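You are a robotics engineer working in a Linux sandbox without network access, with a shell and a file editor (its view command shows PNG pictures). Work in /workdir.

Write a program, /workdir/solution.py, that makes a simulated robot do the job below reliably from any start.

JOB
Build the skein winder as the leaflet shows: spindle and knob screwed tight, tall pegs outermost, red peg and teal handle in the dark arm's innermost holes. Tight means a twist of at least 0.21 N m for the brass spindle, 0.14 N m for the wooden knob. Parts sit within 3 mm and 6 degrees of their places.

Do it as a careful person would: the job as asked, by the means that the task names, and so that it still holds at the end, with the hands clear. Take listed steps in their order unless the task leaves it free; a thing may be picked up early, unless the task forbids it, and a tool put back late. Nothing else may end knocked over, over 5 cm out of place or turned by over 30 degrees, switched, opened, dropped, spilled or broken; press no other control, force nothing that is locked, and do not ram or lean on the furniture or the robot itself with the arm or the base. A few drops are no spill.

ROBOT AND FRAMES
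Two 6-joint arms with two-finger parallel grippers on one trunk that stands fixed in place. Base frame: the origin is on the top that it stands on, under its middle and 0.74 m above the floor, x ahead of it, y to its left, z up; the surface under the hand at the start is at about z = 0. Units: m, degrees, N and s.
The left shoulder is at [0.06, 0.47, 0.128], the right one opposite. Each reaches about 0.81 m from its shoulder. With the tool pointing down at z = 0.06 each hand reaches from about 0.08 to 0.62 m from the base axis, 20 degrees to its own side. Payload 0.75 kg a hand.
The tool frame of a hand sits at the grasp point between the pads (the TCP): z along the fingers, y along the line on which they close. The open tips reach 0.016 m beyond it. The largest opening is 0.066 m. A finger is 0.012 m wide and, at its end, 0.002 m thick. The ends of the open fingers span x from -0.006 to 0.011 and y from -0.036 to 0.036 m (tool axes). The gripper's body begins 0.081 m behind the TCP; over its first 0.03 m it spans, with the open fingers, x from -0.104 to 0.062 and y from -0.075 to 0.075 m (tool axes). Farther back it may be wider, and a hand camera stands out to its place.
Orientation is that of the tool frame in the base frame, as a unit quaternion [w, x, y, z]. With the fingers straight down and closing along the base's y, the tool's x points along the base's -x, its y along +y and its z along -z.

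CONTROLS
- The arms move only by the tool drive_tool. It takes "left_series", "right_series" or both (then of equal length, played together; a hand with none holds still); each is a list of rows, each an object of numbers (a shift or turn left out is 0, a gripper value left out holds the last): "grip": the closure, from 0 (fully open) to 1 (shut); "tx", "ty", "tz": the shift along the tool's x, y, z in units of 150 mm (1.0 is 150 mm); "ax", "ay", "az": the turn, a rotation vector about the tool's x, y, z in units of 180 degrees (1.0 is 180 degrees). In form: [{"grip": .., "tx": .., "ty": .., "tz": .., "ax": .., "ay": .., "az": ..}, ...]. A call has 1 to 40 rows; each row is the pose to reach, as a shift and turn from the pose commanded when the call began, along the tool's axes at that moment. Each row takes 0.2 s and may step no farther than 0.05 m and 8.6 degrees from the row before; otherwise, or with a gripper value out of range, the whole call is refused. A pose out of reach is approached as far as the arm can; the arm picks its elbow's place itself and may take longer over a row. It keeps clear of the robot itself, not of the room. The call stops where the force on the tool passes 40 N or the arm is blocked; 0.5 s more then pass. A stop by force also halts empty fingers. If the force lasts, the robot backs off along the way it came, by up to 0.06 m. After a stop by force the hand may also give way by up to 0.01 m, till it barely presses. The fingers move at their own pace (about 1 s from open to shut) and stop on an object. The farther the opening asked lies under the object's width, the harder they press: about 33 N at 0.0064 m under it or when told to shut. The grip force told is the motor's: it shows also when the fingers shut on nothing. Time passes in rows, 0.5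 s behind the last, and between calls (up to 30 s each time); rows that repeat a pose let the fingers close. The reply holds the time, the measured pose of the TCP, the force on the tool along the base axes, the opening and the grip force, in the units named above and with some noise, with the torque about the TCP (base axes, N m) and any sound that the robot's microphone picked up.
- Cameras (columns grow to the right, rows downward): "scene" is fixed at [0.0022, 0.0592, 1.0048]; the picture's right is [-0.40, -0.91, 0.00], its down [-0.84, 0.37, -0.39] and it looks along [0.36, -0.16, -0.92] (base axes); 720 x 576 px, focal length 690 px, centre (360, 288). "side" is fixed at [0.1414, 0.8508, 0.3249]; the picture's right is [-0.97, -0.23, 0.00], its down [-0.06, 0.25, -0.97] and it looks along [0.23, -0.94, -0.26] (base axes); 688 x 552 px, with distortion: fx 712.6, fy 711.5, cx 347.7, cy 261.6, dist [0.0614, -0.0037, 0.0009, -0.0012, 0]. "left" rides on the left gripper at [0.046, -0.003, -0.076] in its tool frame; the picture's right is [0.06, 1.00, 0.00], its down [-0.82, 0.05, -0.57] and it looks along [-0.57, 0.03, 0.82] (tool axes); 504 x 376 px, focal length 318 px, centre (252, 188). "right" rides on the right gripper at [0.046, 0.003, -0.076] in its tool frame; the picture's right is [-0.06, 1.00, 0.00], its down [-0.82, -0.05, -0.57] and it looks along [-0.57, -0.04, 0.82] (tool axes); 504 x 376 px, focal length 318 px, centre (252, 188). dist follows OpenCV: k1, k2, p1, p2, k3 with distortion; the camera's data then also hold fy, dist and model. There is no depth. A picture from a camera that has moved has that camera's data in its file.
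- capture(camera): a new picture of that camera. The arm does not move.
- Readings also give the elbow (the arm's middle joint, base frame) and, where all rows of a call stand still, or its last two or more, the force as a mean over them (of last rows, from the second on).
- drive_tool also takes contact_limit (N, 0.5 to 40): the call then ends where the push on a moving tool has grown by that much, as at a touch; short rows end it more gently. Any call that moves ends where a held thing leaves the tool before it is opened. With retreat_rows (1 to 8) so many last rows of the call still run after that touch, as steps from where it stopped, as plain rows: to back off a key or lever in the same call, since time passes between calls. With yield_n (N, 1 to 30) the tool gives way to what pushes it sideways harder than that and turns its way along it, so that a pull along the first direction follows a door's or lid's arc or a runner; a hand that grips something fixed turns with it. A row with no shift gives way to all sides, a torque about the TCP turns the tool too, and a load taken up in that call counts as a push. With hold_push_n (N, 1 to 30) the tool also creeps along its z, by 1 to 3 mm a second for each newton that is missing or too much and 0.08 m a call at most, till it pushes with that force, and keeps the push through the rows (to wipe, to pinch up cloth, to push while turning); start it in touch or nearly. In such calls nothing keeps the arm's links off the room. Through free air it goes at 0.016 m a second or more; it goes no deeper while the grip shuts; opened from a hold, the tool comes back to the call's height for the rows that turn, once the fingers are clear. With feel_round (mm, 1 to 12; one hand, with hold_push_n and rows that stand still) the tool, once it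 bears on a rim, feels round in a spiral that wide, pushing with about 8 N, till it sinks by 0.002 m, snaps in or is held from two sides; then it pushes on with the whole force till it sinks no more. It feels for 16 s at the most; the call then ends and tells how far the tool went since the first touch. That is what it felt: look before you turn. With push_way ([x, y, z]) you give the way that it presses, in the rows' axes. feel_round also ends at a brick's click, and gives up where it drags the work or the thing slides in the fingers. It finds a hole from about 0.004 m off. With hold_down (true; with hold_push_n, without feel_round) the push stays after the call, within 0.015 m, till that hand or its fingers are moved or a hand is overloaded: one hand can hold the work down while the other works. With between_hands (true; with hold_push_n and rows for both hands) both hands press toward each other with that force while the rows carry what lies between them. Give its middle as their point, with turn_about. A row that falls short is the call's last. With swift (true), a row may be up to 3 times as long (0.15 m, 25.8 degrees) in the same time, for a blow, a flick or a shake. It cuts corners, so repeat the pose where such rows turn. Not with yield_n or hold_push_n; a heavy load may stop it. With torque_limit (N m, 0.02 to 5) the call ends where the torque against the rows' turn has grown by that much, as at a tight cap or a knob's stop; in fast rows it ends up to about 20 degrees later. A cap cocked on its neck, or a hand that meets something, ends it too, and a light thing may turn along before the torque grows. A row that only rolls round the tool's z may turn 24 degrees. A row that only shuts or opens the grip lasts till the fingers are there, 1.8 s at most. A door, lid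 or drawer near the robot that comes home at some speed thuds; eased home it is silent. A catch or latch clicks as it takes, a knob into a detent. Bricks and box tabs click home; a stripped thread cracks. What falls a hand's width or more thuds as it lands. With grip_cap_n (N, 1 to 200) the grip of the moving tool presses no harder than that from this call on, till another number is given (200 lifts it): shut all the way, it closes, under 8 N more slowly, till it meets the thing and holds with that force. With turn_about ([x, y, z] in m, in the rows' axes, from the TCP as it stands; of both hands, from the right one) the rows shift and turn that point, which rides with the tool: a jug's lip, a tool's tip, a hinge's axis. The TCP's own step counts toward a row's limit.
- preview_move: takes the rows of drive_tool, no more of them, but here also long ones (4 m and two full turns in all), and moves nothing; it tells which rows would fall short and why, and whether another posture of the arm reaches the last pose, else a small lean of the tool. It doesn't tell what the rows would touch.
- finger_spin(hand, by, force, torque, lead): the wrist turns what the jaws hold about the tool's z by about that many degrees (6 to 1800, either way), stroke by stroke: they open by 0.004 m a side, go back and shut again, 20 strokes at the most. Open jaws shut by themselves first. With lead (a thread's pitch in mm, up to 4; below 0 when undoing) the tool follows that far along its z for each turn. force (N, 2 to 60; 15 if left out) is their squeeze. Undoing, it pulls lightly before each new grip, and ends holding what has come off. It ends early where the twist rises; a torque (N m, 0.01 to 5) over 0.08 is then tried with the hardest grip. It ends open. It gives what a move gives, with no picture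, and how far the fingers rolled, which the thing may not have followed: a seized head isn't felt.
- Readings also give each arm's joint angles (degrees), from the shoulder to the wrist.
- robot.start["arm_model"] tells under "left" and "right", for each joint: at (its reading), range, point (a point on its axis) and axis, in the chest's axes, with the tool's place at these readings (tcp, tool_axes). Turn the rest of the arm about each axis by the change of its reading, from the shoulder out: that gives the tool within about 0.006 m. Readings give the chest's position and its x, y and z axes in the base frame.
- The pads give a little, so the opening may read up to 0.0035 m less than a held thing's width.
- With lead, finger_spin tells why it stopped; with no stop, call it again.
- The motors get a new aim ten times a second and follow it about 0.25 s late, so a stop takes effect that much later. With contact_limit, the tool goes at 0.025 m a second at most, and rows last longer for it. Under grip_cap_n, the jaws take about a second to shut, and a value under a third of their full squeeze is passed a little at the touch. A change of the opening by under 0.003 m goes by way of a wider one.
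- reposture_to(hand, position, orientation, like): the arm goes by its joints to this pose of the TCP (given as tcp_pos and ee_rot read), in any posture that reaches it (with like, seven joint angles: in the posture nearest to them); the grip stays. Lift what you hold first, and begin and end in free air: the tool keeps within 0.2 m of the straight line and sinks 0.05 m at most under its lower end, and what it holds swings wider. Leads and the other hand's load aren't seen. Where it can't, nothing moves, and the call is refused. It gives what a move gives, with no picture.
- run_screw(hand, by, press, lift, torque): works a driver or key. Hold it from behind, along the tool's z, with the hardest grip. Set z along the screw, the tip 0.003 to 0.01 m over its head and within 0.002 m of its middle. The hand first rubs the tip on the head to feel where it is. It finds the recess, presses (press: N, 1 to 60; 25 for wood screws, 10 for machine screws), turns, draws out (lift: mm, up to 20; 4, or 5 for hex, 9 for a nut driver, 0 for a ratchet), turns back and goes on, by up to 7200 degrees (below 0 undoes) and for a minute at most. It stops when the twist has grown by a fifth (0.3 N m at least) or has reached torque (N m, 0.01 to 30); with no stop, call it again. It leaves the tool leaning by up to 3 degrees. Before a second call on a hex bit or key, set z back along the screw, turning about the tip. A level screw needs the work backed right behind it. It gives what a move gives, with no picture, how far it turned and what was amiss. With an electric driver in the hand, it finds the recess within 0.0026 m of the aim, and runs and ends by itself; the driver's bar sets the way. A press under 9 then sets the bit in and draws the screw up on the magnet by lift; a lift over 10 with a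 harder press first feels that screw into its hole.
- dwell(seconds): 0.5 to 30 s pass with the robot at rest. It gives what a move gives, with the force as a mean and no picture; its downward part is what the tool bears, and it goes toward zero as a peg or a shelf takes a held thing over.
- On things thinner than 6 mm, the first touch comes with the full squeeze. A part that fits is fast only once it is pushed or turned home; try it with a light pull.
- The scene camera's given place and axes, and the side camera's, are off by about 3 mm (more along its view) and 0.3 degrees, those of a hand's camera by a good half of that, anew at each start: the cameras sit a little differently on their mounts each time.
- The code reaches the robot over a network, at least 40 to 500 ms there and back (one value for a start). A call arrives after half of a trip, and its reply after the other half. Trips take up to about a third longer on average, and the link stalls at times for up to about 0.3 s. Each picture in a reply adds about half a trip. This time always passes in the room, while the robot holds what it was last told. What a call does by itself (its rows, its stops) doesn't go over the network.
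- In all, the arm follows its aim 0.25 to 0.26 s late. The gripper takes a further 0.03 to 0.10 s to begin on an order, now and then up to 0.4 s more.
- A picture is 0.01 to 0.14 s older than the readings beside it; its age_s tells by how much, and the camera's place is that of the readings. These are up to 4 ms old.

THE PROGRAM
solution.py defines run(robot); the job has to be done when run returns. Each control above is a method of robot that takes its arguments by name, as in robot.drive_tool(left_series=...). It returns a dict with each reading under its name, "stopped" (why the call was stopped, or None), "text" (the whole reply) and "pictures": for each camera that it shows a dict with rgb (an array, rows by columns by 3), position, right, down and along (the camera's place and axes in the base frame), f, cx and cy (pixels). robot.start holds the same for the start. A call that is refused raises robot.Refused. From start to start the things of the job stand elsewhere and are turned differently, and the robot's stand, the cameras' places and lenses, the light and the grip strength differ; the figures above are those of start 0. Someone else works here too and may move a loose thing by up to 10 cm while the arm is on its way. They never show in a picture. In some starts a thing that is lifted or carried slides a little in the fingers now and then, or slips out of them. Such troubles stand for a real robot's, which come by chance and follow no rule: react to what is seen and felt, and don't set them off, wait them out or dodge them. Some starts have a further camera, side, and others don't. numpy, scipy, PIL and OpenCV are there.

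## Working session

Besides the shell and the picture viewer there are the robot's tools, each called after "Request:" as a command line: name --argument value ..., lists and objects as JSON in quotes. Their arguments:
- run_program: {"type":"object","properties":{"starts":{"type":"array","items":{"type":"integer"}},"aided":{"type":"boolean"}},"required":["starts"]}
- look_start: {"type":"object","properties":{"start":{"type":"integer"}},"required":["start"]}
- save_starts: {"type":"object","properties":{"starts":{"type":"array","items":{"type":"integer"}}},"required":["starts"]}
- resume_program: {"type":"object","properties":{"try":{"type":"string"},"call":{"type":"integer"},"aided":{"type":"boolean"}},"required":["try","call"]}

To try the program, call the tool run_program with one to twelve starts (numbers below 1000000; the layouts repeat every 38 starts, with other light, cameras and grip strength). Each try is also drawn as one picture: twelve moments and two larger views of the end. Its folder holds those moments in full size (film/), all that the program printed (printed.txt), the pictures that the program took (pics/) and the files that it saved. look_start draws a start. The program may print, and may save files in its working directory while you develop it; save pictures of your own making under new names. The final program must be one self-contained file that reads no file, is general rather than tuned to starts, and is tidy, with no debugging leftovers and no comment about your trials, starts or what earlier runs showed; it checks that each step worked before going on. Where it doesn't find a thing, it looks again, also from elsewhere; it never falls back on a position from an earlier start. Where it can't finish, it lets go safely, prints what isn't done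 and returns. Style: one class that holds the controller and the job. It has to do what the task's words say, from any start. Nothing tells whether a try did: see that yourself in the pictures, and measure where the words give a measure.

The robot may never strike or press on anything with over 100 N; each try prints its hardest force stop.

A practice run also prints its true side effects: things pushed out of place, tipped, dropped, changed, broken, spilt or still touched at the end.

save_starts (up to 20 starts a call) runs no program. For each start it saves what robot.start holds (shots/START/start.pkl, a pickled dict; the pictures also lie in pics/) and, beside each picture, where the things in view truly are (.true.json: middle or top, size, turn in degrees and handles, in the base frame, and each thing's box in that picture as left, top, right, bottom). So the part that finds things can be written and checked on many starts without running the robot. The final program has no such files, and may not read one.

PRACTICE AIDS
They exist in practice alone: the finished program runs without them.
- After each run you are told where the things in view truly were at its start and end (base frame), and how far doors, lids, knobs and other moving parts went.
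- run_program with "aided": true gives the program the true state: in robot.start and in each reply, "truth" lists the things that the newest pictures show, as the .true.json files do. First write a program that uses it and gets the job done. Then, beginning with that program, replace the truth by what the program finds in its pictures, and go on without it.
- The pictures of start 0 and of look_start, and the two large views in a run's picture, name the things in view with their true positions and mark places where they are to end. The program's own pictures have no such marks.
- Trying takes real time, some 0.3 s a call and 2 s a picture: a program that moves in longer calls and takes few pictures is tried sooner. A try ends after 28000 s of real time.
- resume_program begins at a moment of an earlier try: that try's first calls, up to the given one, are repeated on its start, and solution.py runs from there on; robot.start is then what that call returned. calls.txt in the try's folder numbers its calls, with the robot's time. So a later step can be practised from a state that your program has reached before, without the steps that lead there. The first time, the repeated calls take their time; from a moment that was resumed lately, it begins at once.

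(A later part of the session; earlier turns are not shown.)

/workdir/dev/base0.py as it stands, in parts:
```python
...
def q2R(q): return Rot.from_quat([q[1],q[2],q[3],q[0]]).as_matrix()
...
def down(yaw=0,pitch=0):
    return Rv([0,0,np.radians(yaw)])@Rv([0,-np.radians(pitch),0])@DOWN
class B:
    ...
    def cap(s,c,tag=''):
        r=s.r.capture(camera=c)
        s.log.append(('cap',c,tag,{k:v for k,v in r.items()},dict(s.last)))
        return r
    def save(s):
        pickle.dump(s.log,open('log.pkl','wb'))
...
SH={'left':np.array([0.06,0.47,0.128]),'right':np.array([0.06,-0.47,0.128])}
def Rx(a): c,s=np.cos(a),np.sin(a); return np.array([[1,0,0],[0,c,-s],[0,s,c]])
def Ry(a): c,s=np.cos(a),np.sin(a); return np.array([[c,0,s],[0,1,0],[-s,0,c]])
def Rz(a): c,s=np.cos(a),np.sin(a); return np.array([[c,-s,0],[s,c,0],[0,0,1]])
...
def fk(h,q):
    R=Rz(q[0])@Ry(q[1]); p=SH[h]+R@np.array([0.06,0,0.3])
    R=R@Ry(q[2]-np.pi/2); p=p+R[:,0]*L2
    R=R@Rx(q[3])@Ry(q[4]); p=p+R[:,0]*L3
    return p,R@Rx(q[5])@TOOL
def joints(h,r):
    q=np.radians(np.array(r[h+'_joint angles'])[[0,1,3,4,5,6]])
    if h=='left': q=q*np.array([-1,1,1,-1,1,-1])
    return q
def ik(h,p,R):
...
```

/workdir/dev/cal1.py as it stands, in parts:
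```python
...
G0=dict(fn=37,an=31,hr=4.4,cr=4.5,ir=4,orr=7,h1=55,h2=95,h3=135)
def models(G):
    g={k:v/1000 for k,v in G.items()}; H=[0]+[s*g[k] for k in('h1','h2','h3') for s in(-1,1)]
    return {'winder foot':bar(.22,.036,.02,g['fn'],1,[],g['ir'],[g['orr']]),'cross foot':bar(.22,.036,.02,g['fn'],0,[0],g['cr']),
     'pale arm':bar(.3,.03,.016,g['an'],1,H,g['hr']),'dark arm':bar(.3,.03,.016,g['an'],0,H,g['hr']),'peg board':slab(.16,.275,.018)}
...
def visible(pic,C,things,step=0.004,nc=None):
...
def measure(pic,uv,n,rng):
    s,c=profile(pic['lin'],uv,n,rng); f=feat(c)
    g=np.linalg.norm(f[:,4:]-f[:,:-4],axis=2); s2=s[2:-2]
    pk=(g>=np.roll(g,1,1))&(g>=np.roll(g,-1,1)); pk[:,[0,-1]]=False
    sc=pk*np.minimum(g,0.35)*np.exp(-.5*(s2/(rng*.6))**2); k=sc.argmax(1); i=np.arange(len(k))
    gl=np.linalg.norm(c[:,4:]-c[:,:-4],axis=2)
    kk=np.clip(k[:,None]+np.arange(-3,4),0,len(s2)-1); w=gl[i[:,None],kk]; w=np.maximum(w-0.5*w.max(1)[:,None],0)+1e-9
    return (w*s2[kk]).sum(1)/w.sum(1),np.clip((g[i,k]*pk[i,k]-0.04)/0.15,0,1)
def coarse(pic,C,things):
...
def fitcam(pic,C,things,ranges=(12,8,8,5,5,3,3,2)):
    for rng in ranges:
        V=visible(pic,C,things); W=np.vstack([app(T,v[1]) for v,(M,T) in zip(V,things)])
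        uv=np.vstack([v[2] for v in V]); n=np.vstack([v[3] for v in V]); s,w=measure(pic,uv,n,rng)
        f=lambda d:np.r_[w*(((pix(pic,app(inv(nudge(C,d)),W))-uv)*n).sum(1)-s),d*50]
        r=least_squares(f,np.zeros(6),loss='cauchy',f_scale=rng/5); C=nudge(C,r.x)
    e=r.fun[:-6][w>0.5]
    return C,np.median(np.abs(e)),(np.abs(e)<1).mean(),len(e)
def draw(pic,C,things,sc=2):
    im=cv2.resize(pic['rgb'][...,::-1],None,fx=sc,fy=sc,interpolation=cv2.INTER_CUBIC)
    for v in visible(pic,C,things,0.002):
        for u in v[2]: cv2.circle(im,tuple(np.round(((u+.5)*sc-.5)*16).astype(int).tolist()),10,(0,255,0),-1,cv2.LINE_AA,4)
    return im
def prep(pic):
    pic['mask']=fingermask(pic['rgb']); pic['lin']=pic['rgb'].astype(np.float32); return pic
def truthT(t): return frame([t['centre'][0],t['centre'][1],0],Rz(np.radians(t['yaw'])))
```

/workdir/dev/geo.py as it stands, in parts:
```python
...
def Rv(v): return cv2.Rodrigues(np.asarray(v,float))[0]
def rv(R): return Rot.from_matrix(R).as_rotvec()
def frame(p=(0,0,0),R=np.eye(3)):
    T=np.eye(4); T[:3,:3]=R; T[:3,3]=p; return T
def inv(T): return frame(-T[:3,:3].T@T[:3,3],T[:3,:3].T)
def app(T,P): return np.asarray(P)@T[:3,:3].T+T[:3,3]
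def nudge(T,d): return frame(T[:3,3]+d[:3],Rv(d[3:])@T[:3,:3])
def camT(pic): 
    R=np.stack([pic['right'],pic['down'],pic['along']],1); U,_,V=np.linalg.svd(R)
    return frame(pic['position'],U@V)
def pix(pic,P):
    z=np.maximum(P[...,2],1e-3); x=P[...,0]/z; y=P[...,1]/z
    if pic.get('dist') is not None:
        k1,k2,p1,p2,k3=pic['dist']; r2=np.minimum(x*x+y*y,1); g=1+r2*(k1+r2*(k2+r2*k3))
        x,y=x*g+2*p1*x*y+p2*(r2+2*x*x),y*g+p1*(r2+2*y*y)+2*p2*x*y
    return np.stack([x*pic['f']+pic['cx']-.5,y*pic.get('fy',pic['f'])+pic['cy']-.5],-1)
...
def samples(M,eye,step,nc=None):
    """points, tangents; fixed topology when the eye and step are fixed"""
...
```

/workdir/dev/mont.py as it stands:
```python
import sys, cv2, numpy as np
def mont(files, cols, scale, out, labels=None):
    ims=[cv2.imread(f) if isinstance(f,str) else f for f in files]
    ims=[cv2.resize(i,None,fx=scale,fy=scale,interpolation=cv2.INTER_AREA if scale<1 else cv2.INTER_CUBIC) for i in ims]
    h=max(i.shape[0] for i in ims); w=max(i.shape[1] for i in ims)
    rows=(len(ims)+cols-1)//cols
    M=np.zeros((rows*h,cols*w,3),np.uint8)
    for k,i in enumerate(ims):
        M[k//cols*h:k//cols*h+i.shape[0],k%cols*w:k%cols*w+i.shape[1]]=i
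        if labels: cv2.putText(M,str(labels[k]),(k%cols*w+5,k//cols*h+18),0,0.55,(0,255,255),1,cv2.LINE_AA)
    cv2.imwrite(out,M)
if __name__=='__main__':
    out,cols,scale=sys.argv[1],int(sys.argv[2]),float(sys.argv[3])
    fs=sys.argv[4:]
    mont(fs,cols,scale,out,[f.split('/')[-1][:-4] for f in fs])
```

```bash
cd /workdir/dev; cat > cal2.py <<'E'
from cal1 import *
from mont import mont
def load(run):
    L=pickle.load(open(f'../runs/{run}/log.pkl','rb')); st=L[0][1]
    tr={t['name']:t for t in st['truth']}
    return L,tr
if __name__=='__main__':
  M=models(G0)
  for run in sys.argv[1:]:
    L,tr=load(run); things=[(M[n],truthT(tr[n])) for n in M]
    out=[];ims=[]
    for e in L:
        if e[0]!='cap': continue
        h=e[1]; pic=prep(e[3]['pictures'][h]); C0=camT(pic)
        C=coarse(pic,C0,things); C,med,fr,n=fitcam(pic,C,things)
        Tr=frame(e[4][h+'_tcp_pos'],q2R(e[4][h+'_ee_rot'])); Tt=C@inv(C0)@Tr
        print(h,np.degrees(joints(h,e[4])).round(0),'dp',((Tt-Tr)[:3,3]*1000).round(1),'dr',np.degrees(rv(Tt[:3,:3]@Tr[:3,:3].T)).round(1),f'{med:.2f} {fr:.2f} {n}') if run.endswith('0') else 0
        out.append((h,pic,C,Tr,med,fr,n)); ims.append(draw(pic,C,things))
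    pickle.dump(out,open(f'fit_{run}.pkl','wb'))
    mont([ims[0],ims[1],ims[19],ims[22]],2,.9,'v.png')
E
time python3 cal2.py 006_start4 006_start0
```

```text
left [-12.  -6. 110.  -1.  77.  96.] dp [2.7 5.2 0.1] dr [ 5.3  0.5 -7.1] 0.22 0.96 902
left [-47.  27.  68.  -0.  84.  47.] dp [ 3.4  2.5 -2.1] dr [ 4.6 -2.6 -6.3] 0.30 0.93 399
left [ -63.  -10.  116.   10.   44. -102.] dp [ 2.2 -4.1 -4.4] dr [ 5.2 -5.5 -6.3] 0.34 0.94 547
left [-56.  17.  88.   2.  60. -91.] dp [ 1.5 -0.9  0.7] dr [ 4.2 -3.3 -7.1] 0.25 0.96 288
left [-54. -13. 125.   2.  53. -71.] dp [ 4.9 -0.7 -3.2] dr [ 5.1 -3.4 -7.4] 0.31 0.94 618
left [-43.   9.  90.  -3.  66.  64.] dp [ 3.8  1.7 -4.3] dr [ 5.4 -3.1 -6.6] 0.23 0.97 586
left [-39. -14. 111.  -0.  82.   8.] dp [ 5.1  5.2 -1.1] dr [ 4.9 -1.7 -6.4] 0.27 0.96 828
left [-77.  21.  70.   0.  90. -67.] dp [ 5.2  0.3 -4.3] dr [ 2.7 -4.4 -5.8] 0.32 0.89 672
left [-35.  -8. 107.  -1.  81. -95.] dp [ 5.3  0.8 -2.3] dr [ 5.6 -1.3 -6.5] 0.28 0.96 425
left [-25.  -8. 114.  -1.  74. -18.] dp [2.9 2.6 0.6] dr [ 5.7 -0.2 -7.2] 0.23 0.99 380
left [-34.  -7. 105.  -1.  82. -80.] dp [ 3.9  0.7 -2.8] dr [ 5.7 -1.6 -6.6] 0.30 0.93 432
left [-53.  13.  93.   1.  59. -65.] dp [ 0.6  0.2 -3.6] dr [ 4.5 -4.1 -7.1] 0.25 0.89 257
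left [-37.   3. 102.  -1.  75.  38.] dp [ 2.5  4.4 -1.8] dr [ 4.8 -1.8 -6.8] 0.19 0.96 621
left [-79.  18.  80.   0.  82. -44.] dp [ 5.3  1.1 -2.6] dr [ 2.7 -4.3 -6.4] 0.19 0.98 455
left [-79.   1. 104.   2.  61. -64.] dp [ 5.7 -0.1 -4.4] dr [ 2.8 -5.3 -7. ] 0.26 0.96 561
left [-33.  -2.  96.  -1.  85.  56.] dp [ 2.8  4.7 -0.5] dr [ 5.2 -1.6 -6. ] 0.23 0.98 861
left [-55.  18.  73.  -0.  89. -40.] dp [ 0.9  2.5 -2.8] dr [ 3.9 -3.8 -5.9] 0.21 0.94 390
left [-48.  16.  89.  -1.  61.  11.] dp [ 1.4  1.1 -2.6] dr [ 5.3 -3.6 -7.1] 0.23 0.97 329
right [75. 15. 87. -0. 79. 37.] dp [ 0.4 -1.6  3.9] dr [0.4 3.9 0.3] 0.31 0.97 659
right [ 59.  11. 102.  -1.  38.   0.] dp [ 3.9 -3.5  2.1] dr [ 0.7  2.9 -0.4] 0.36 0.89 724
right [74. 25. 74. -1. 81. -1.] dp [-0.7 -2.3  4.5] dr [0.4 3.9 0.5] 0.28 0.94 695
right [ 55.  35.  59.   0.  72. -66.] dp [-0.6 -4.8  2. ] dr [1.3 3.4 0.7] 0.35 0.92 878
right [74. 14. 82. -1. 84. -5.] dp [-0.9 -2.8  4.4] dr [0.4 4.  0.7] 0.28 0.97 847
right [ 66.  34.  59.  -1.  88. -92.] dp [ 0.3 -6.1  3.8] dr [1.2 4.6 0.9] 0.22 0.99 222
right [62. 21. 73. -2. 73. 44.] dp [ 2.5 -2.   5.3] dr [0.2 3.6 0.5] 0.28 0.92 358
right [80. 15. 81. -3. 72. 97.] dp [ 4.4 -3.7  2.8] dr [-0.2  3.4  0.5] 0.28 0.93 613
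right [ 75.  18.  84.  -0.  79. -12.] dp [-1.3 -2.5  4.8] dr [0.2 3.9 0.4] 0.25 0.95 600
right [ 22.  -4. 101.  -0.  84. -50.] dp [-1.4  2.4  1. ] dr [2.9 2.6 0.7] 0.24 0.98 807
right [ 40.  -9. 120.  -3.  55.  86.] dp [ 2.1 -1.9 -0.4] dr [ 1.7  2.7 -0.3] 0.07 1.00 81
right [78. 22. 72. -1. 87. 68.] dp [ 2.6 -4.3  6.8] dr [0.4 4.3 0.8] 0.28 0.95 442
right [ 63.  -2. 102.   2.  66. -64.] dp [-0.6 -3.1  4.1] dr [0.8 3.8 0.7] 0.30 0.97 387
right [75. 17. 85. -1. 79. 46.] dp [ 1.2 -1.9  4. ] dr [0.4 3.9 0.3] 0.33 0.96 521
right [73. 22. 78. -1. 80. 22.] dp [ 0.7 -2.1  3.3] dr [0.6 3.8 0.4] 0.33 0.94 714
right [ 37.  -3. 108.  -0.  76.   7.] dp [-0.9  2.6 -0.3] dr [2.3 2.8 0.1] 0.09 0.96 113
right [66. 17. 86. -6. 48. 90.] dp [ 7.5 -4.8  2.4] dr [ 0.2  3.3 -0.2] 0.29 0.96 446
right [ 42.   1. 105.  -0.  75.  73.] dp [ 0.9 -0.5  0.7] dr [1.9 3.1 0.1] 0.08 1.00 105
real	1m16.488s
user	1m13.079s
sys	0m3.683s
```

View /workdir/dev/v.png

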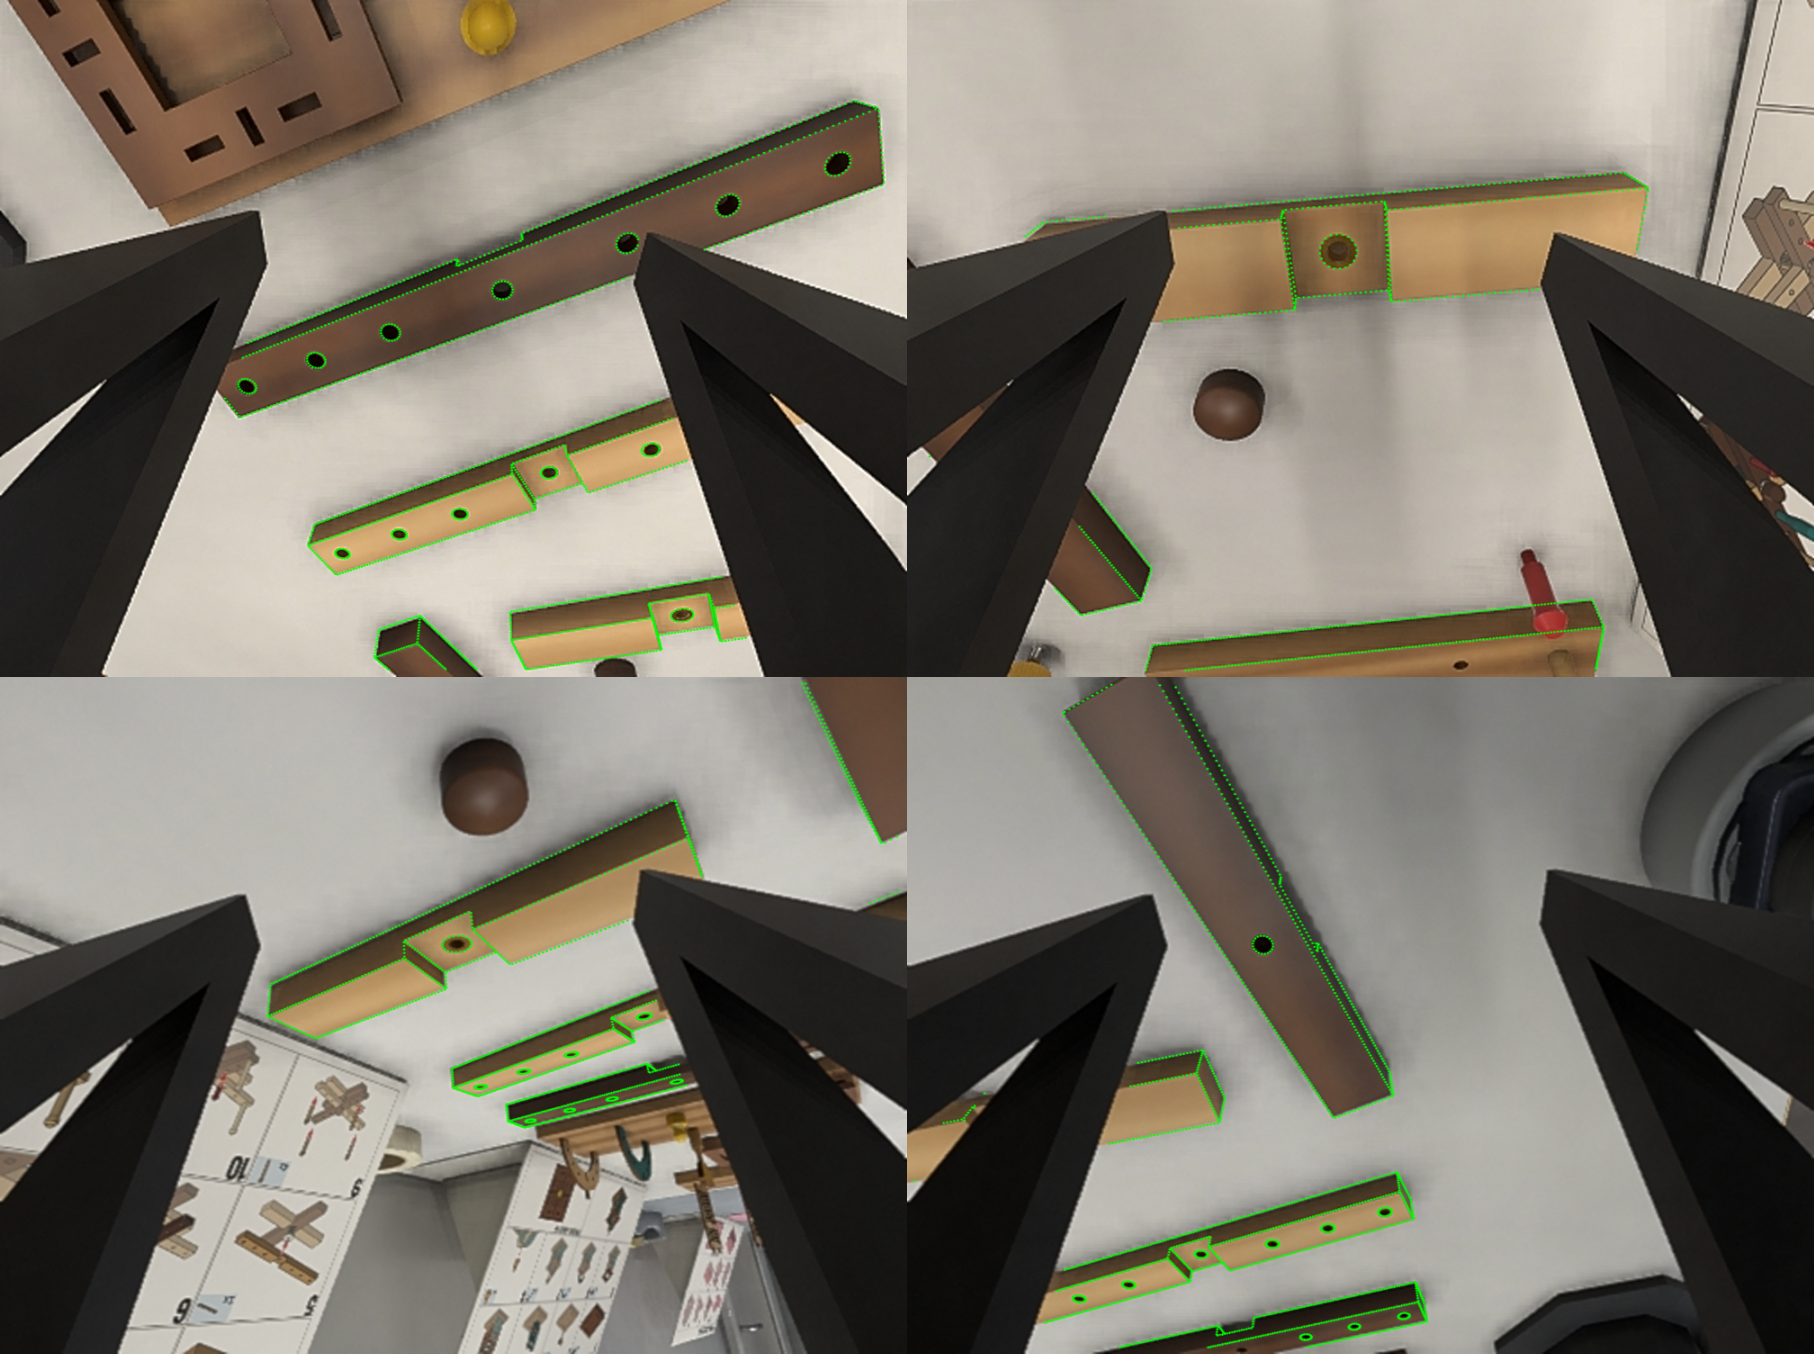

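```bash
cd /workdir/dev; cat > cal3.py <<'E'
from cal2 import *
import scipy.sparse as sp
def ba(run,G):
    L,tr=load(run); F=pickle.load(open(f'fit_{run}.pkl','rb')); names=list(models(G)); Ts=[truthT(tr[n]) for n in names]; T0=list(Ts)
    Cs=[f[2] for f in F]; keys=list(G)
    for it in range(3):
        M=models(G); things=[(M[n],T) for n,T in zip(names,Ts)]
        Md=[models({**G,k:G[k]+0.01}) for k in keys]
        n=len(keys)+3*len(names)+6*len(F); H=np.zeros((n,n)); g=np.zeros(n)
        for j,f in enumerate(F):
            pic=f[1]; C=Cs[j]; V=visible(pic,C,things,nc=12)
            for i,(idx,P,uv,nn) in enumerate(V):
                if len(idx)<3: continue
                s,w=measure(pic,uv,nn,2.5); w=w/(1+(s/.7)**2); T=Ts[i]; J=np.zeros((len(idx),n))
                d=lambda C,T,P:((pix(pic,app(inv(C)@T,P))-uv)*nn).sum(1)
                for k in range(len(keys)): J[:,k]=d(C,T,samples(Md[k][names[i]],C[:3,3],0,12)[0][idx])/0.01
                for k,a in enumerate((0,1,5)): J[:,len(keys)+3*i+k]=d(C,nudge(T,np.eye(6)[a]*1e-5),P)/1e-5
                for k in range(6): J[:,len(keys)+3*len(names)+6*j+k]=d(nudge(C,np.eye(6)[k]*1e-5),T,P)/1e-5
                H+=J.T@(J*w[:,None]); g+=J.T@(w*s)
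        for i in range(len(names)):
            k=len(keys)+3*i; e=np.r_[(T0[i]-Ts[i])[:2,3],rv(T0[i][:3,:3]@Ts[i][:3,:3].T)[2]]; W=np.array([3e6,3e6,1e4])
            H[k:k+3,k:k+3]+=np.diag(W); g[k:k+3]+=W*e
        x=np.linalg.solve(H+np.eye(n)*1e-2,g)
        G={k:G[k]+x[i] for i,k in enumerate(keys)}
        Ts=[nudge(T,np.array([a[0],a[1],0,0,0,a[2]])) for T,a in zip(Ts,x[len(keys):].reshape(-1,3))]
        Cs=[nudge(C,a) for C,a in zip(Cs,x[len(keys)+3*len(names):].reshape(-1,6))]
    print({k:round(v,2) for k,v in G.items()})
    pickle.dump(([(f[0],C,f[3],f[6],camT(f[1])) for f,C in zip(F,Cs)],dict(zip(names,Ts))),open(f'ba_{run}.pkl','wb'))
for r in sys.argv[1:]: ba(r,G0)
E
python3 cal3.py 006_start0 006_start4
cat > cal4.py <<'E'
from cal1 import *
def chain(h,q):
    P=[];A=[];R=Rz(q[0]);p=SH[h]; P+=[p,p];A+=[np.array([0,0,1.]),R[:,1]]
    R=R@Ry(q[1]); p=p+R@np.array([0.06,0,0.3]); P.append(p);A.append(R[:,1])
    R=R@Ry(q[2]-np.pi/2); p=p+R[:,0]*L2; P.append(p);A.append(R[:,0]); R=R@Rx(q[3]);P.append(p);A.append(R[:,1])
    R=R@Ry(q[4]);P.append(p);A.append(R[:,0]); return np.array(P),np.array(A),p+R[:,0]*L3,R
def grav(h,q):
    P,A,tcp,R=chain(h,q); tool=(R@Rx(q[5]))
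    ms=[(0.8,(P[1]+P[2])/2+(P[2]-P[1])*.2,1),(0.75,(P[2]+P[3])/2,2),(0.7,P[3]+R[:,0]*.09+tool[:,2]*0.015,5)]
    return np.array([sum(A[j]@np.cross(c-P[j],[0,0,-9.8*m]) for m,c,k in ms if k>=j) for j in range(6)])
if __name__=='__main__':
 for run in sys.argv[1:]:
  D,_=pickle.load(open(f'ba_{run}.pkl','rb'))
  L=pickle.load(open(f'../runs/{run}/log.pkl','rb')); go=[e for e in L if e[0]=='go']
  for h in('left','right'):
    d=[x for x in D if x[0]==h]; Q=np.array([ik(h,x[2][:3,3],x[2][:3,:3]) for x in d]); tau=np.array([grav(h,q) for q in Q])
    Cn=inv(d[0][2])@d[0][4]; dirs=np.sign(np.diff(Q,axis=0,prepend=Q[:1]))
    def res(x,mode):
        r=[]
        for q,t,e,s in zip(Q,tau,d,dirs):
            dq=x[:6]+(x[12:18]*t if 'g' in mode else 0)+(x[18:24]*s if 'b' in mode else 0)
            C=frame(*fk(h,q+dq))@Cn@frame(x[6:9],Rv(x[9:12]))
            if 'B' in mode: C=frame(x[24:27],Rv(x[27:30]))@C
            w=1 if e[3]>200 else .3
            Tt=e[1]@inv(Cn); Tm=C@inv(Cn)
            r+=[np.r_[(Tm-Tt)[:3,3]*1000,np.degrees(rv(C[:3,:3]@e[1][:3,:3].T))*3]*w]
        return np.r_[np.ravel(r),x*np.r_[[3]*6,[200]*3,[100]*3,[5]*6,[10]*6,[30]*6]]
    for mode in('','g','gb','gB'):
        r=least_squares(res,np.zeros(30),args=(mode,)); e=r.fun[:-30].reshape(-1,6); x=r.x
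        print(run,h,mode.ljust(3),'rms',(np.sqrt((e**2).mean(0))/[1,1,1,3,3,3]).round(2),'off',np.degrees(x[:6]).round(1),'cam',(x[6:9]*1000).round(1),np.degrees(x[9:12]).round(1), 'g',np.degrees(x[12:18]).round(2) if 'g' in mode else '',np.degrees(x[18:24]).round(2) if 'b' in mode else '',np.r_[x[24:27]*1000,np.degrees(x[27:])].round(1) if 'B' in mode else '')
E
python3 cal4.py 006_start0 006_start4
```

```text
{'fn': np.float64(37.18), 'an': np.float64(30.89), 'hr': np.float64(4.07), 'cr': np.float64(4.55), 'ir': np.float64(4.0), 'orr': np.float64(6.8), 'h1': np.float64(55.09), 'h2': np.float64(95.13), 'h3': np.float64(135.22)}
{'fn': np.float64(37.13), 'an': np.float64(30.78), 'hr': np.float64(4.05), 'cr': np.float64(4.43), 'ir': np.float64(4.0), 'orr': np.float64(6.96), 'h1': np.float64(55.1), 'h2': np.float64(95.18), 'h3': np.float64(135.25)}
006_start0 left     rms [1.05 1.1  1.02 0.15 0.13 0.07] off [-1.5  1.  -1.2  4.8  1.5  4.4] cam [-0.6 -1.3  1.5] [0.2 0.1 0.1] g   
006_start0 left g   rms [1.14 0.97 0.59 0.16 0.18 0.07] off [-1.5  1.4 -1.   4.8  1.3  4.4] cam [-0.6 -1.1  0.7] [0.2 0.  0. ] g [-0.   -0.08 -0.05 -1.14  0.33  1.45]  
006_start0 left gb  rms [1.02 0.94 0.53 0.17 0.19 0.06] off [-1.5  1.4 -1.8  4.8  1.5  4.4] cam [-0.5 -1.3  1.1] [0.2 0.  0. ] g [-0.   -0.08  0.16 -0.36  0.23  0.32] [-0.02  0.07  0.11  0.05  0.05  0.01] 
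006_start0 left gB  rms [0.26 0.24 0.27 0.08 0.11 0.07] off [-1.3  0.2  0.1  4.7  1.2  4.5] cam [-0.5 -1.7  0.3] [ 0.1 -0.  -0. ] g [ 0.   -0.02 -0.07  0.44  0.19 -0.74]  [ 2.8 -3.5 -1.7  0.2 -0.1 -0.1]
006_start0 right     rms [1.11 0.66 1.1  0.13 0.17 0.08] off [-1.8 -0.4 -0.6  3.8  1.9 -2.7] cam [ 0.6 -0.5  2.7] [-0.   0.2  0.2] g   
006_start0 right g   rms [1.08 0.69 1.09 0.13 0.17 0.08] off [-1.8 -0.2 -1.7  3.8  1.9 -2.7] cam [ 0.6 -0.5  2.6] [-0.   0.2  0.2] g [-0.   -0.03  0.35  0.01 -0.21  0.85]  
006_start0 right gb  rms [1.   0.73 1.08 0.12 0.17 0.09] off [-1.8 -0.2 -1.3  3.8  1.9 -2.7] cam [ 0.7 -0.5  2.3] [0.  0.2 0.2] g [-0.   -0.03  0.22 -0.9  -0.53  1.49] [-0.03 -0.04 -0.05 -0.08 -0.06 -0.03] 
006_start0 right gB  rms [0.14 0.23 0.18 0.06 0.06 0.03] off [-1.1 -0.2 -0.1  3.1  1.9 -1.9] cam [1.5 0.2 1.8] [-0.   0.1  0.1] g [-0.   -0.   -0.29 -0.48  0.02  0.44]  [ 0.5 -2.3  1.6  0.2  0.8 -0. ]
006_start4 left     rms [0.26 0.54 0.49 0.11 0.11 0.09] off [-0.2 -0.3  0.3  0.2 -0.6  2. ] cam [0.6 1.  3.9] [0.1 0.  0. ] g   
006_start4 left g   rms [0.28 0.45 0.39 0.11 0.11 0.07] off [-0.2 -0.3  3.4  0.2 -0.7  2. ] cam [0.6 1.4 3.3] [0. 0. 0.] g [ 0.    0.01 -0.94  0.56  0.2   2.52]  
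006_start4 left gb  rms [0.29 0.39 0.37 0.11 0.11 0.07] off [-0.2 -0.3  3.3  0.2 -0.7  2. ] cam [0.6 1.4 3.4] [0.1 0.  0. ] g [-0.   -0.   -0.91  0.33  0.09  2.29] [-0.    0.02  0.   -0.05 -0.02  0.01] 
006_start4 left gB  rms [0.21 0.3  0.39 0.11 0.1  0.07] off [-0.2 -0.1  2.1  0.3 -0.8  2.1] cam [0.7 1.3 3.8] [0.  0.1 0. ] g [-0.   -0.01 -0.6   0.33  0.34  2.72]  [-1.6  0.4  1.2  0.   0.2  0. ]
006_start4 right     rms [0.6  0.61 0.87 0.15 0.09 0.09] off [-1.5 -1.1  1.1  4.5 -1.  -1.8] cam [ 1.   0.1 -0.2] [-0.2  0.1  0. ] g   
006_start4 right g   rms [0.69 0.48 0.37 0.14 0.11 0.09] off [-1.5 -1.8  1.9  4.5 -0.9 -1.8] cam [ 0.8 -0.5  0.8] [-0.2  0.1  0. ] g [ 0.    0.08 -0.24 -0.05  0.16 -0.29]  
006_start4 right gb  rms [0.67 0.49 0.37 0.14 0.11 0.09] off [-1.5 -1.8  2.   4.5 -0.9 -1.8] cam [ 0.8 -0.4  0.8] [-0.2  0.1  0. ] g [-0.    0.07 -0.25  0.15  0.31 -1.19] [ 0.01  0.01 -0.01 -0.01  0.03  0.04] 
006_start4 right gB  rms [0.25 0.27 0.26 0.11 0.07 0.06] off [-1.3 -0.5  1.2  4.3 -1.2 -1.7] cam [ 0.9  0.9 -0.3] [-0.1  0.   0. ] g [ 0.    0.01 -0.17 -0.61 -0.19  1.48]  [-1.2 -2.6  4.1  0.2  0.1 -0.1]
```

```bash
cd /workdir/dev; cat > cal5.py <<'E'
from cal4 import *
for run in ['006_start0','006_start4']:
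  L=pickle.load(open(f'../runs/{run}/log.pkl','rb'))
  for h in('left','right'):
    go=[e for e in L if e[0]=='go' and e[1]==h]; prev=None; E=[];D=[];Tau=[]
    for e in go:
        qc=ik(h,*e[2]); qm=ik(h,e[3][h+'_tcp_pos'],q2R(e[3][h+'_ee_rot']))
        if prev is not None:
            a=0.95; p=e[2][0]*a+prev[0]*(1-a); R=prev[1]@Rv(rv(prev[1].T@e[2][1])*a); qb=ik(h,p,R)
            if qb is not None: E.append(np.degrees(qm-qc)); D.append(np.degrees(qc-qb))
        prev=e[2]
    E=np.array(E);D=np.array(D)
    print(run,h)
    for j in range(6): print('  ',j,'+:',np.sort(E[D[:,j]>0.05,j]).round(2),' -:',np.sort(E[D[:,j]<-0.05,j]).round(2))
  c=[(e[3]['pictures'][e[1]],e[4],e[1]) for e in L if e[0]=='cap' and e[1]=='left']
  X=np.array([np.r_[(inv(frame(r[h+'_tcp_pos'],q2R(r[h+'_ee_rot'])))@camT(p))[:3,3]*1000,np.degrees(rv(q2R(r[h+'_ee_rot']).T@camT(p)[:3,:3]))] for p,r,h in c]); print(X.mean(0),X.std(0))
for s in range(0,38,4):
    d=pickle.load(open(f'../shots/{s}/start.pkl','rb')); o=[]
    for h in('left','right'):
        m=d['pictures'][h]['rgb'].max(2)<70; m=cv2.morphologyEx(m.astype(np.uint8),cv2.MORPH_OPEN,np.ones((3,3)))
        n,l=cv2.connectedComponents(m); a=np.argwhere(l==l[200,20]); b=np.argwhere(l==l[220,490])
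        a=a[a[:,0]<170]; b=b[b[:,0]<180]
        o+=[h,d[h+'_gripper_width'],a[:,0].min(),a[:,1].max(),b[:,0].min(),b[:,1].min(),((inv(frame(d[h+'_tcp_pos'],q2R(d[h+'_ee_rot'])))@camT(d['pictures'][h]))[:3,3]*1000).round(1)]
    print(s,*o)
E
python3 cal5.py
```

```text
006_start0 left
   0 +: [-0.27 -0.04  0.02  0.08  0.12  0.32  0.37  0.42  0.52  0.68]  -: [-0.02  0.11  0.22  0.23  0.26  0.35  0.51]
   1 +: [-1.36 -1.05 -1.02 -0.98 -0.96 -0.77 -0.65 -0.65 -0.42]  -: [0.07 0.12 0.17 0.2  0.33 0.68 0.69]
   2 +: [-0.41 -0.29 -0.19 -0.15 -0.08  0.04  0.05  0.19]  -: [0.09 0.37 0.47 0.85 0.91 0.94 0.98 1.06 1.28 2.14]
   3 +: [-1.21 -0.86 -0.71 -0.22  0.19]  -: [-0.62 -0.61 -0.17  0.05]
   4 +: [-1.24 -0.5  -0.49 -0.46 -0.45 -0.38 -0.19 -0.16 -0.03  0.08  0.14  0.26]  -: [-0.35 -0.09  0.09  0.34]
   5 +: [-0.5  -0.38 -0.07  0.07  0.09  0.2   0.26  0.72]  -: [-0.05  0.16  0.3   0.34  0.41  0.49  0.62  0.85  0.99]
006_start0 right
   0 +: [-0.05 -0.03  0.    0.02  0.02  0.04  0.05  0.07  0.11  0.12]  -: [-0.09  0.03  0.06  0.08  0.13  0.15  0.23  0.3   0.33]
   1 +: [-0.22 -0.15  0.11  0.14  0.14  0.15  0.15  0.26  0.26  0.35  0.39  1.39]  -: [0.56 0.76 0.92 1.14 1.49 1.65 1.74]
   2 +: [-0.83 -0.76 -0.61 -0.46 -0.4  -0.34 -0.34 -0.26 -0.09]  -: [0.14 0.19 0.23 0.31 0.39 0.46 0.51 0.63 0.65 0.98]
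   3 +: [-1.09 -0.91 -0.8  -0.78 -0.72 -0.65 -0.57]  -: [-0.53 -0.51 -0.48 -0.44 -0.25 -0.1 ]
   4 +: [-0.47 -0.44 -0.35 -0.16 -0.15 -0.07 -0.04  0.    0.07  0.11  0.17  0.39]  -: [0.37 0.43 0.46 0.61 0.7  1.  ]
   5 +: [-0.26 -0.14 -0.02  0.02  0.16  0.31  0.38]  -: [-0.02  0.07  0.09  0.1   0.21  0.28  0.35  0.39  0.45  0.46  0.67  0.9 ]
[ 46.1891  -2.4646 -75.7752 -28.1453 -26.4778  83.5587] [0.4502 0.3234 0.0852 0.0871 0.0601 0.0644]
006_start4 left
   0 +: [-0.21  0.03  0.14  0.21  0.22  0.27  0.31  0.37  0.49  0.73]  -: [0.01 0.03 0.04 0.04 0.1  0.14 0.43]
   1 +: [-1.04 -0.95 -0.91 -0.87 -0.78 -0.68 -0.67 -0.66]  -: [-0.27  0.21  0.23  0.28  0.34  0.46  0.56  0.68  0.76]
   2 +: [-0.27 -0.16  0.02  0.07  0.13  0.17  0.46  0.52]  -: [0.55 0.64 0.69 0.81 0.85 0.9  0.99 1.22 1.54]
   3 +: [-0.83 -0.63 -0.49 -0.43 -0.36 -0.31 -0.15]  -: [-0.25 -0.21  0.34]
   4 +: [-0.99 -0.64 -0.62 -0.51 -0.45 -0.44 -0.39 -0.37 -0.22 -0.16 -0.06]  -: [-0.42 -0.33 -0.22 -0.19  0.06  0.31]
   5 +: [-0.22 -0.07  0.04  0.05  0.06  0.12  0.47  0.53  0.54]  -: [0.13 0.17 0.18 0.33 0.36 0.47 0.51 0.77 1.23]
006_start4 right
   0 +: [-0.19 -0.1  -0.07 -0.07 -0.07 -0.05  0.    0.01  0.12  0.15]  -: [-0.23 -0.03  0.07  0.09  0.16  0.22  0.35]
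   1 +: [-0.34 -0.22 -0.16 -0.13 -0.02  0.26  0.42  0.66  1.58  1.6 ]  -: [0.6  0.62 0.72 1.05 1.11 1.54 1.65 2.74]
   2 +: [-2.28 -0.68 -0.58 -0.39 -0.38 -0.33 -0.33]  -: [-3.09 -0.95 -0.66 -0.57 -0.29 -0.2  -0.02  0.12  0.36  0.48  0.54  0.73]
   3 +: [-0.65 -0.63 -0.59 -0.53 -0.5  -0.36]  -: [-0.48 -0.33 -0.31 -0.3  -0.21 -0.1  -0.1   0.09  0.45]
   4 +: [-0.41 -0.28 -0.17 -0.15 -0.05 -0.    0.17  0.21  0.47  0.63  0.66  0.89  1.73]  -: [0.24 0.28 0.37 0.49 1.19]
   5 +: [-0.35 -0.28 -0.2  -0.12 -0.09 -0.04 -0.03 -0.02  0.11  0.23]  -: [-0.06 -0.02  0.11  0.16  0.31  0.35  0.37  0.62  0.67]
[ 46.8803  -2.5288 -75.9169 -28.0639 -26.4707  83.6671] [0.4011 0.5915 0.2892 0.073  0.0466 0.1006]
0 left 0.0657 117 147 130 352 [ 45.6  -2.7 -76.1] right 0.066 61 143 107 352 [ 46.6   2.9 -76.9]
4 left 0.066 105 142 120 320 [ 47.2  -2.3 -75.8] right 0.0659 120 149 108 352 [ 46.3   2.5 -76.8]
8 left 0.0661 110 137 123 343 [ 46.   -3.6 -75.5] right 0.066 0 149 0 354 [ 46.3   3.3 -76.6]
12 left 0.0657 110 148 124 353 [ 46.1  -1.8 -75.5] right 0.066 120 151 108 355 [ 46.5   2.2 -77. ]
16 left 0.066 112 144 64 349 [ 46.1  -3.3 -75.5] right 0.0659 126 144 114 348 [ 46.5   3.3 -76.7]
20 left 0.0661 112 335 125 355 [ 46.4  -1.8 -75.6] right 0.0663 0 159 110 356 [ 46.3   2.  -76.8]
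24 left 0.0662 112 155 125 359 [ 46.4  -2.2 -75.7] right 0.066 122 154 110 358 [ 46.7   2.4 -76.7]
28 left 0.0659 111 144 124 350 [ 45.7  -2.9 -75.8] right 0.0658 121 149 109 351 [ 46.9   3.2 -77.1]
32 left 0.0659 93 248 121 361 [ 47.3  -2.7 -75.9] right 0.0658 80 146 113 361 [ 46.1   2.6 -76.8]
36 left 0.0659 112 152 124 357 [ 45.9  -1.9 -75.7] right 0.0661 120 150 107 357 [ 46.8   2.7 -76.8]
```

```bash
cd /workdir; cat > solution.py <<'E'
import sys; sys.path.insert(0,'/workdir/dev')
from base0 import *
def run(robot):
    b=B(robot)
    b.go('left',[0.3,0.4,0.2],down(0),v=False)
    for h,p in(('right',[0.28,-0.05,0.11]),('left',[0.3,0.2,0.11])):
        R=down(60 if h=='right' else -50)
        b.go(h,p,R,v=False,hold=2)
        q=ik(h,p,R); b.log.append(('mark',))
        for d,n,rows in((0.25,8,1),(-0.25,12,1),(0.5,5,1),(0,2,5),(-1,3,1),(2,2,6),(-2,2,1),(0,1,10)):
            for k in range(n):
                q=q+np.radians(d); b.go(h,*fk(h,q),v=False,hold=0 if d else rows,step=0.03 if rows==1 else 0.004)
        b.cap(h); b.go(h,[0.3,0.4*np.sign(SH[h][1]),0.2],down(0),v=False)
    b.save()
E
cd dev; sed -i 's/Q=np.array(\[ik(h,x\[2\]\[:3,3\],x\[2\]\[:3,:3\]) for x in d\])/Cn=inv(d[0][2])@d[0][4]; Q=np.array([ik(h,(x[4]@inv(Cn))[:3,3],(x[4]@inv(Cn))[:3,:3]) for x in d])/; s/for mode in(.*/for mode in("B","gB"):/' cal4.py; python3 cal4.py 006_start0 006_start4 | cut -c1-170
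```

```text
006_start0 left B   rms [0.29 0.22 0.37 0.08 0.1  0.04] off [-1.4  0.1 -0.2  4.8  1.3  4.4] cam [-0.3 -2.  -0. ] [0.1 0.  0. ] g   [ 2.3 -3.6 -2.1  0.3 -0.  -0.1]
006_start0 left gB  rms [0.25 0.2  0.29 0.08 0.11 0.05] off [-1.4  0.3  0.3  4.7  1.2  4.5] cam [-0.3 -2.2  0.5] [0.1 0.  0. ] g [-0.   -0.03 -0.13  0.35  0.22 -0.8 ]  [ 
006_start0 right B   rms [0.18 0.21 0.24 0.04 0.05 0.04] off [-1.2 -0.3 -1.   3.2  1.9 -2.1] cam [1.5 0.1 1.7] [-0.1  0.   0. ] g   [ 0.6 -2.1  1.5  0.2  0.8 -0. ]
006_start0 right gB  rms [0.18 0.21 0.2  0.05 0.05 0.04] off [-1.2 -0.3 -0.   3.1  2.  -2.1] cam [1.5 0.1 1.5] [-0.1  0.   0. ] g [-0.   -0.   -0.33 -0.09  0.29 -0.4 ]  [
006_start4 left B   rms [0.25 0.34 0.24 0.09 0.08 0.03] off [-0.2 -0.2  0.3  0.4 -0.8  2. ] cam [0.2 0.4 3.8] [0.  0.1 0.1] g   [-1.5 -0.7  2.6 -0.   0.3  0. ]
006_start4 left gB  rms [0.25 0.34 0.24 0.09 0.08 0.03] off [-0.2 -0.2  1.1  0.4 -0.7  2. ] cam [0.2 0.4 3.9] [0.  0.1 0.1] g [ 0.    0.   -0.27  0.28  0.35 -0.07]  [-1.4
006_start4 right B   rms [0.24 0.16 0.3  0.08 0.05 0.05] off [-1.3 -0.5  0.7  4.4 -1.2 -1.8] cam [ 0.8  0.7 -0.7] [-0.1  0.1  0. ] g   [-1.4 -2.5  3.1  0.2  0.2 -0.1]
006_start4 right gB  rms [0.23 0.16 0.3  0.08 0.04 0.05] off [-1.2 -0.7  1.   4.4 -1.2 -1.7] cam [ 0.9  0.7 -0.8] [-0.1  0.1  0. ] g [-0.    0.01 -0.1   0.29 -0.04 -0.38]
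```

Request:
run_program --starts '[0]'

```text
start 0: the program ran to its end; ended at 107 s after 77 calls; force stops 0; side effects: none; picture: runs/007_start0/film.png
truly, at the start (base frame, m): winder foot middle [0.393, 0.073, 0.01], turned 178.0 degrees; cross foot middle [0.226, -0.002, 0.01], turned -79.0 degrees; nylon washer middle [0.28, -0.223, 0.028], turned -90.0 degrees; nylon washer middle [0.28, -0.293, 0.028], turned -90.0 degrees; pale arm middle [0.347, 0.219, 0.008], turned -173.0 degrees; dark arm middle [0.36, 0.337, 0.008], turned -177.0 degrees; tall peg middle [0.493, -0.203, 0.057], turned -90.0 degrees; tall peg middle [0.493, -0.258, 0.057], turned -90.0 degrees; tall peg middle [0.493, -0.313, 0.057], turned -90.0 degrees; tall peg middle [0.433, -0.258, 0.057], turned -90.0 degrees; red peg middle [0.475, -0.127, 0.024], turned -28.0 degrees; teal handle middle [0.213, -0.294, 0.034], turned 7.0 degrees; brass spindle middle [0.174, -0.169, 0.034], turned 167.0 degrees; wooden knob middle [0.335, 0.005, 0.01], turned 71.0 degrees; peg board middle [0.381, -0.258, 0.013], turned -90.0 degrees; skein winder leaflet middle [0.635, 0.009, 0.133], turned -89.0 degrees
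truly, at the end (base frame, m): winder foot middle [0.393, 0.073, 0.01], turned 178.0 degrees; cross foot middle [0.226, -0.002, 0.01], turned -79.0 degrees; nylon washer middle [0.28, -0.223, 0.028], turned -90.0 degrees; nylon washer middle [0.28, -0.293, 0.028], turned -90.0 degrees; pale arm middle [0.347, 0.219, 0.008], turned -173.0 degrees; dark arm middle [0.36, 0.337, 0.008], turned -177.0 degrees; tall peg middle [0.493, -0.203, 0.057], turned -90.0 degrees; tall peg middle [0.493, -0.258, 0.057], turned -90.0 degrees; tall peg middle [0.493, -0.313, 0.057], turned -90.0 degrees; tall peg middle [0.433, -0.258, 0.057], turned -90.0 degrees; red peg middle [0.475, -0.127, 0.024], turned -28.0 degrees; teal handle middle [0.213, -0.294, 0.034], turned 7.0 degrees; brass spindle middle [0.174, -0.169, 0.034], turned 167.0 degrees; wooden knob middle [0.335, 0.005, 0.01], turned 71.0 degrees; roof frame middle [0.298, 0.477, 0.025], turned -90.0 degrees; yellow finial middle [0.388, 0.435, 0.028], turned 90.0 degrees
```

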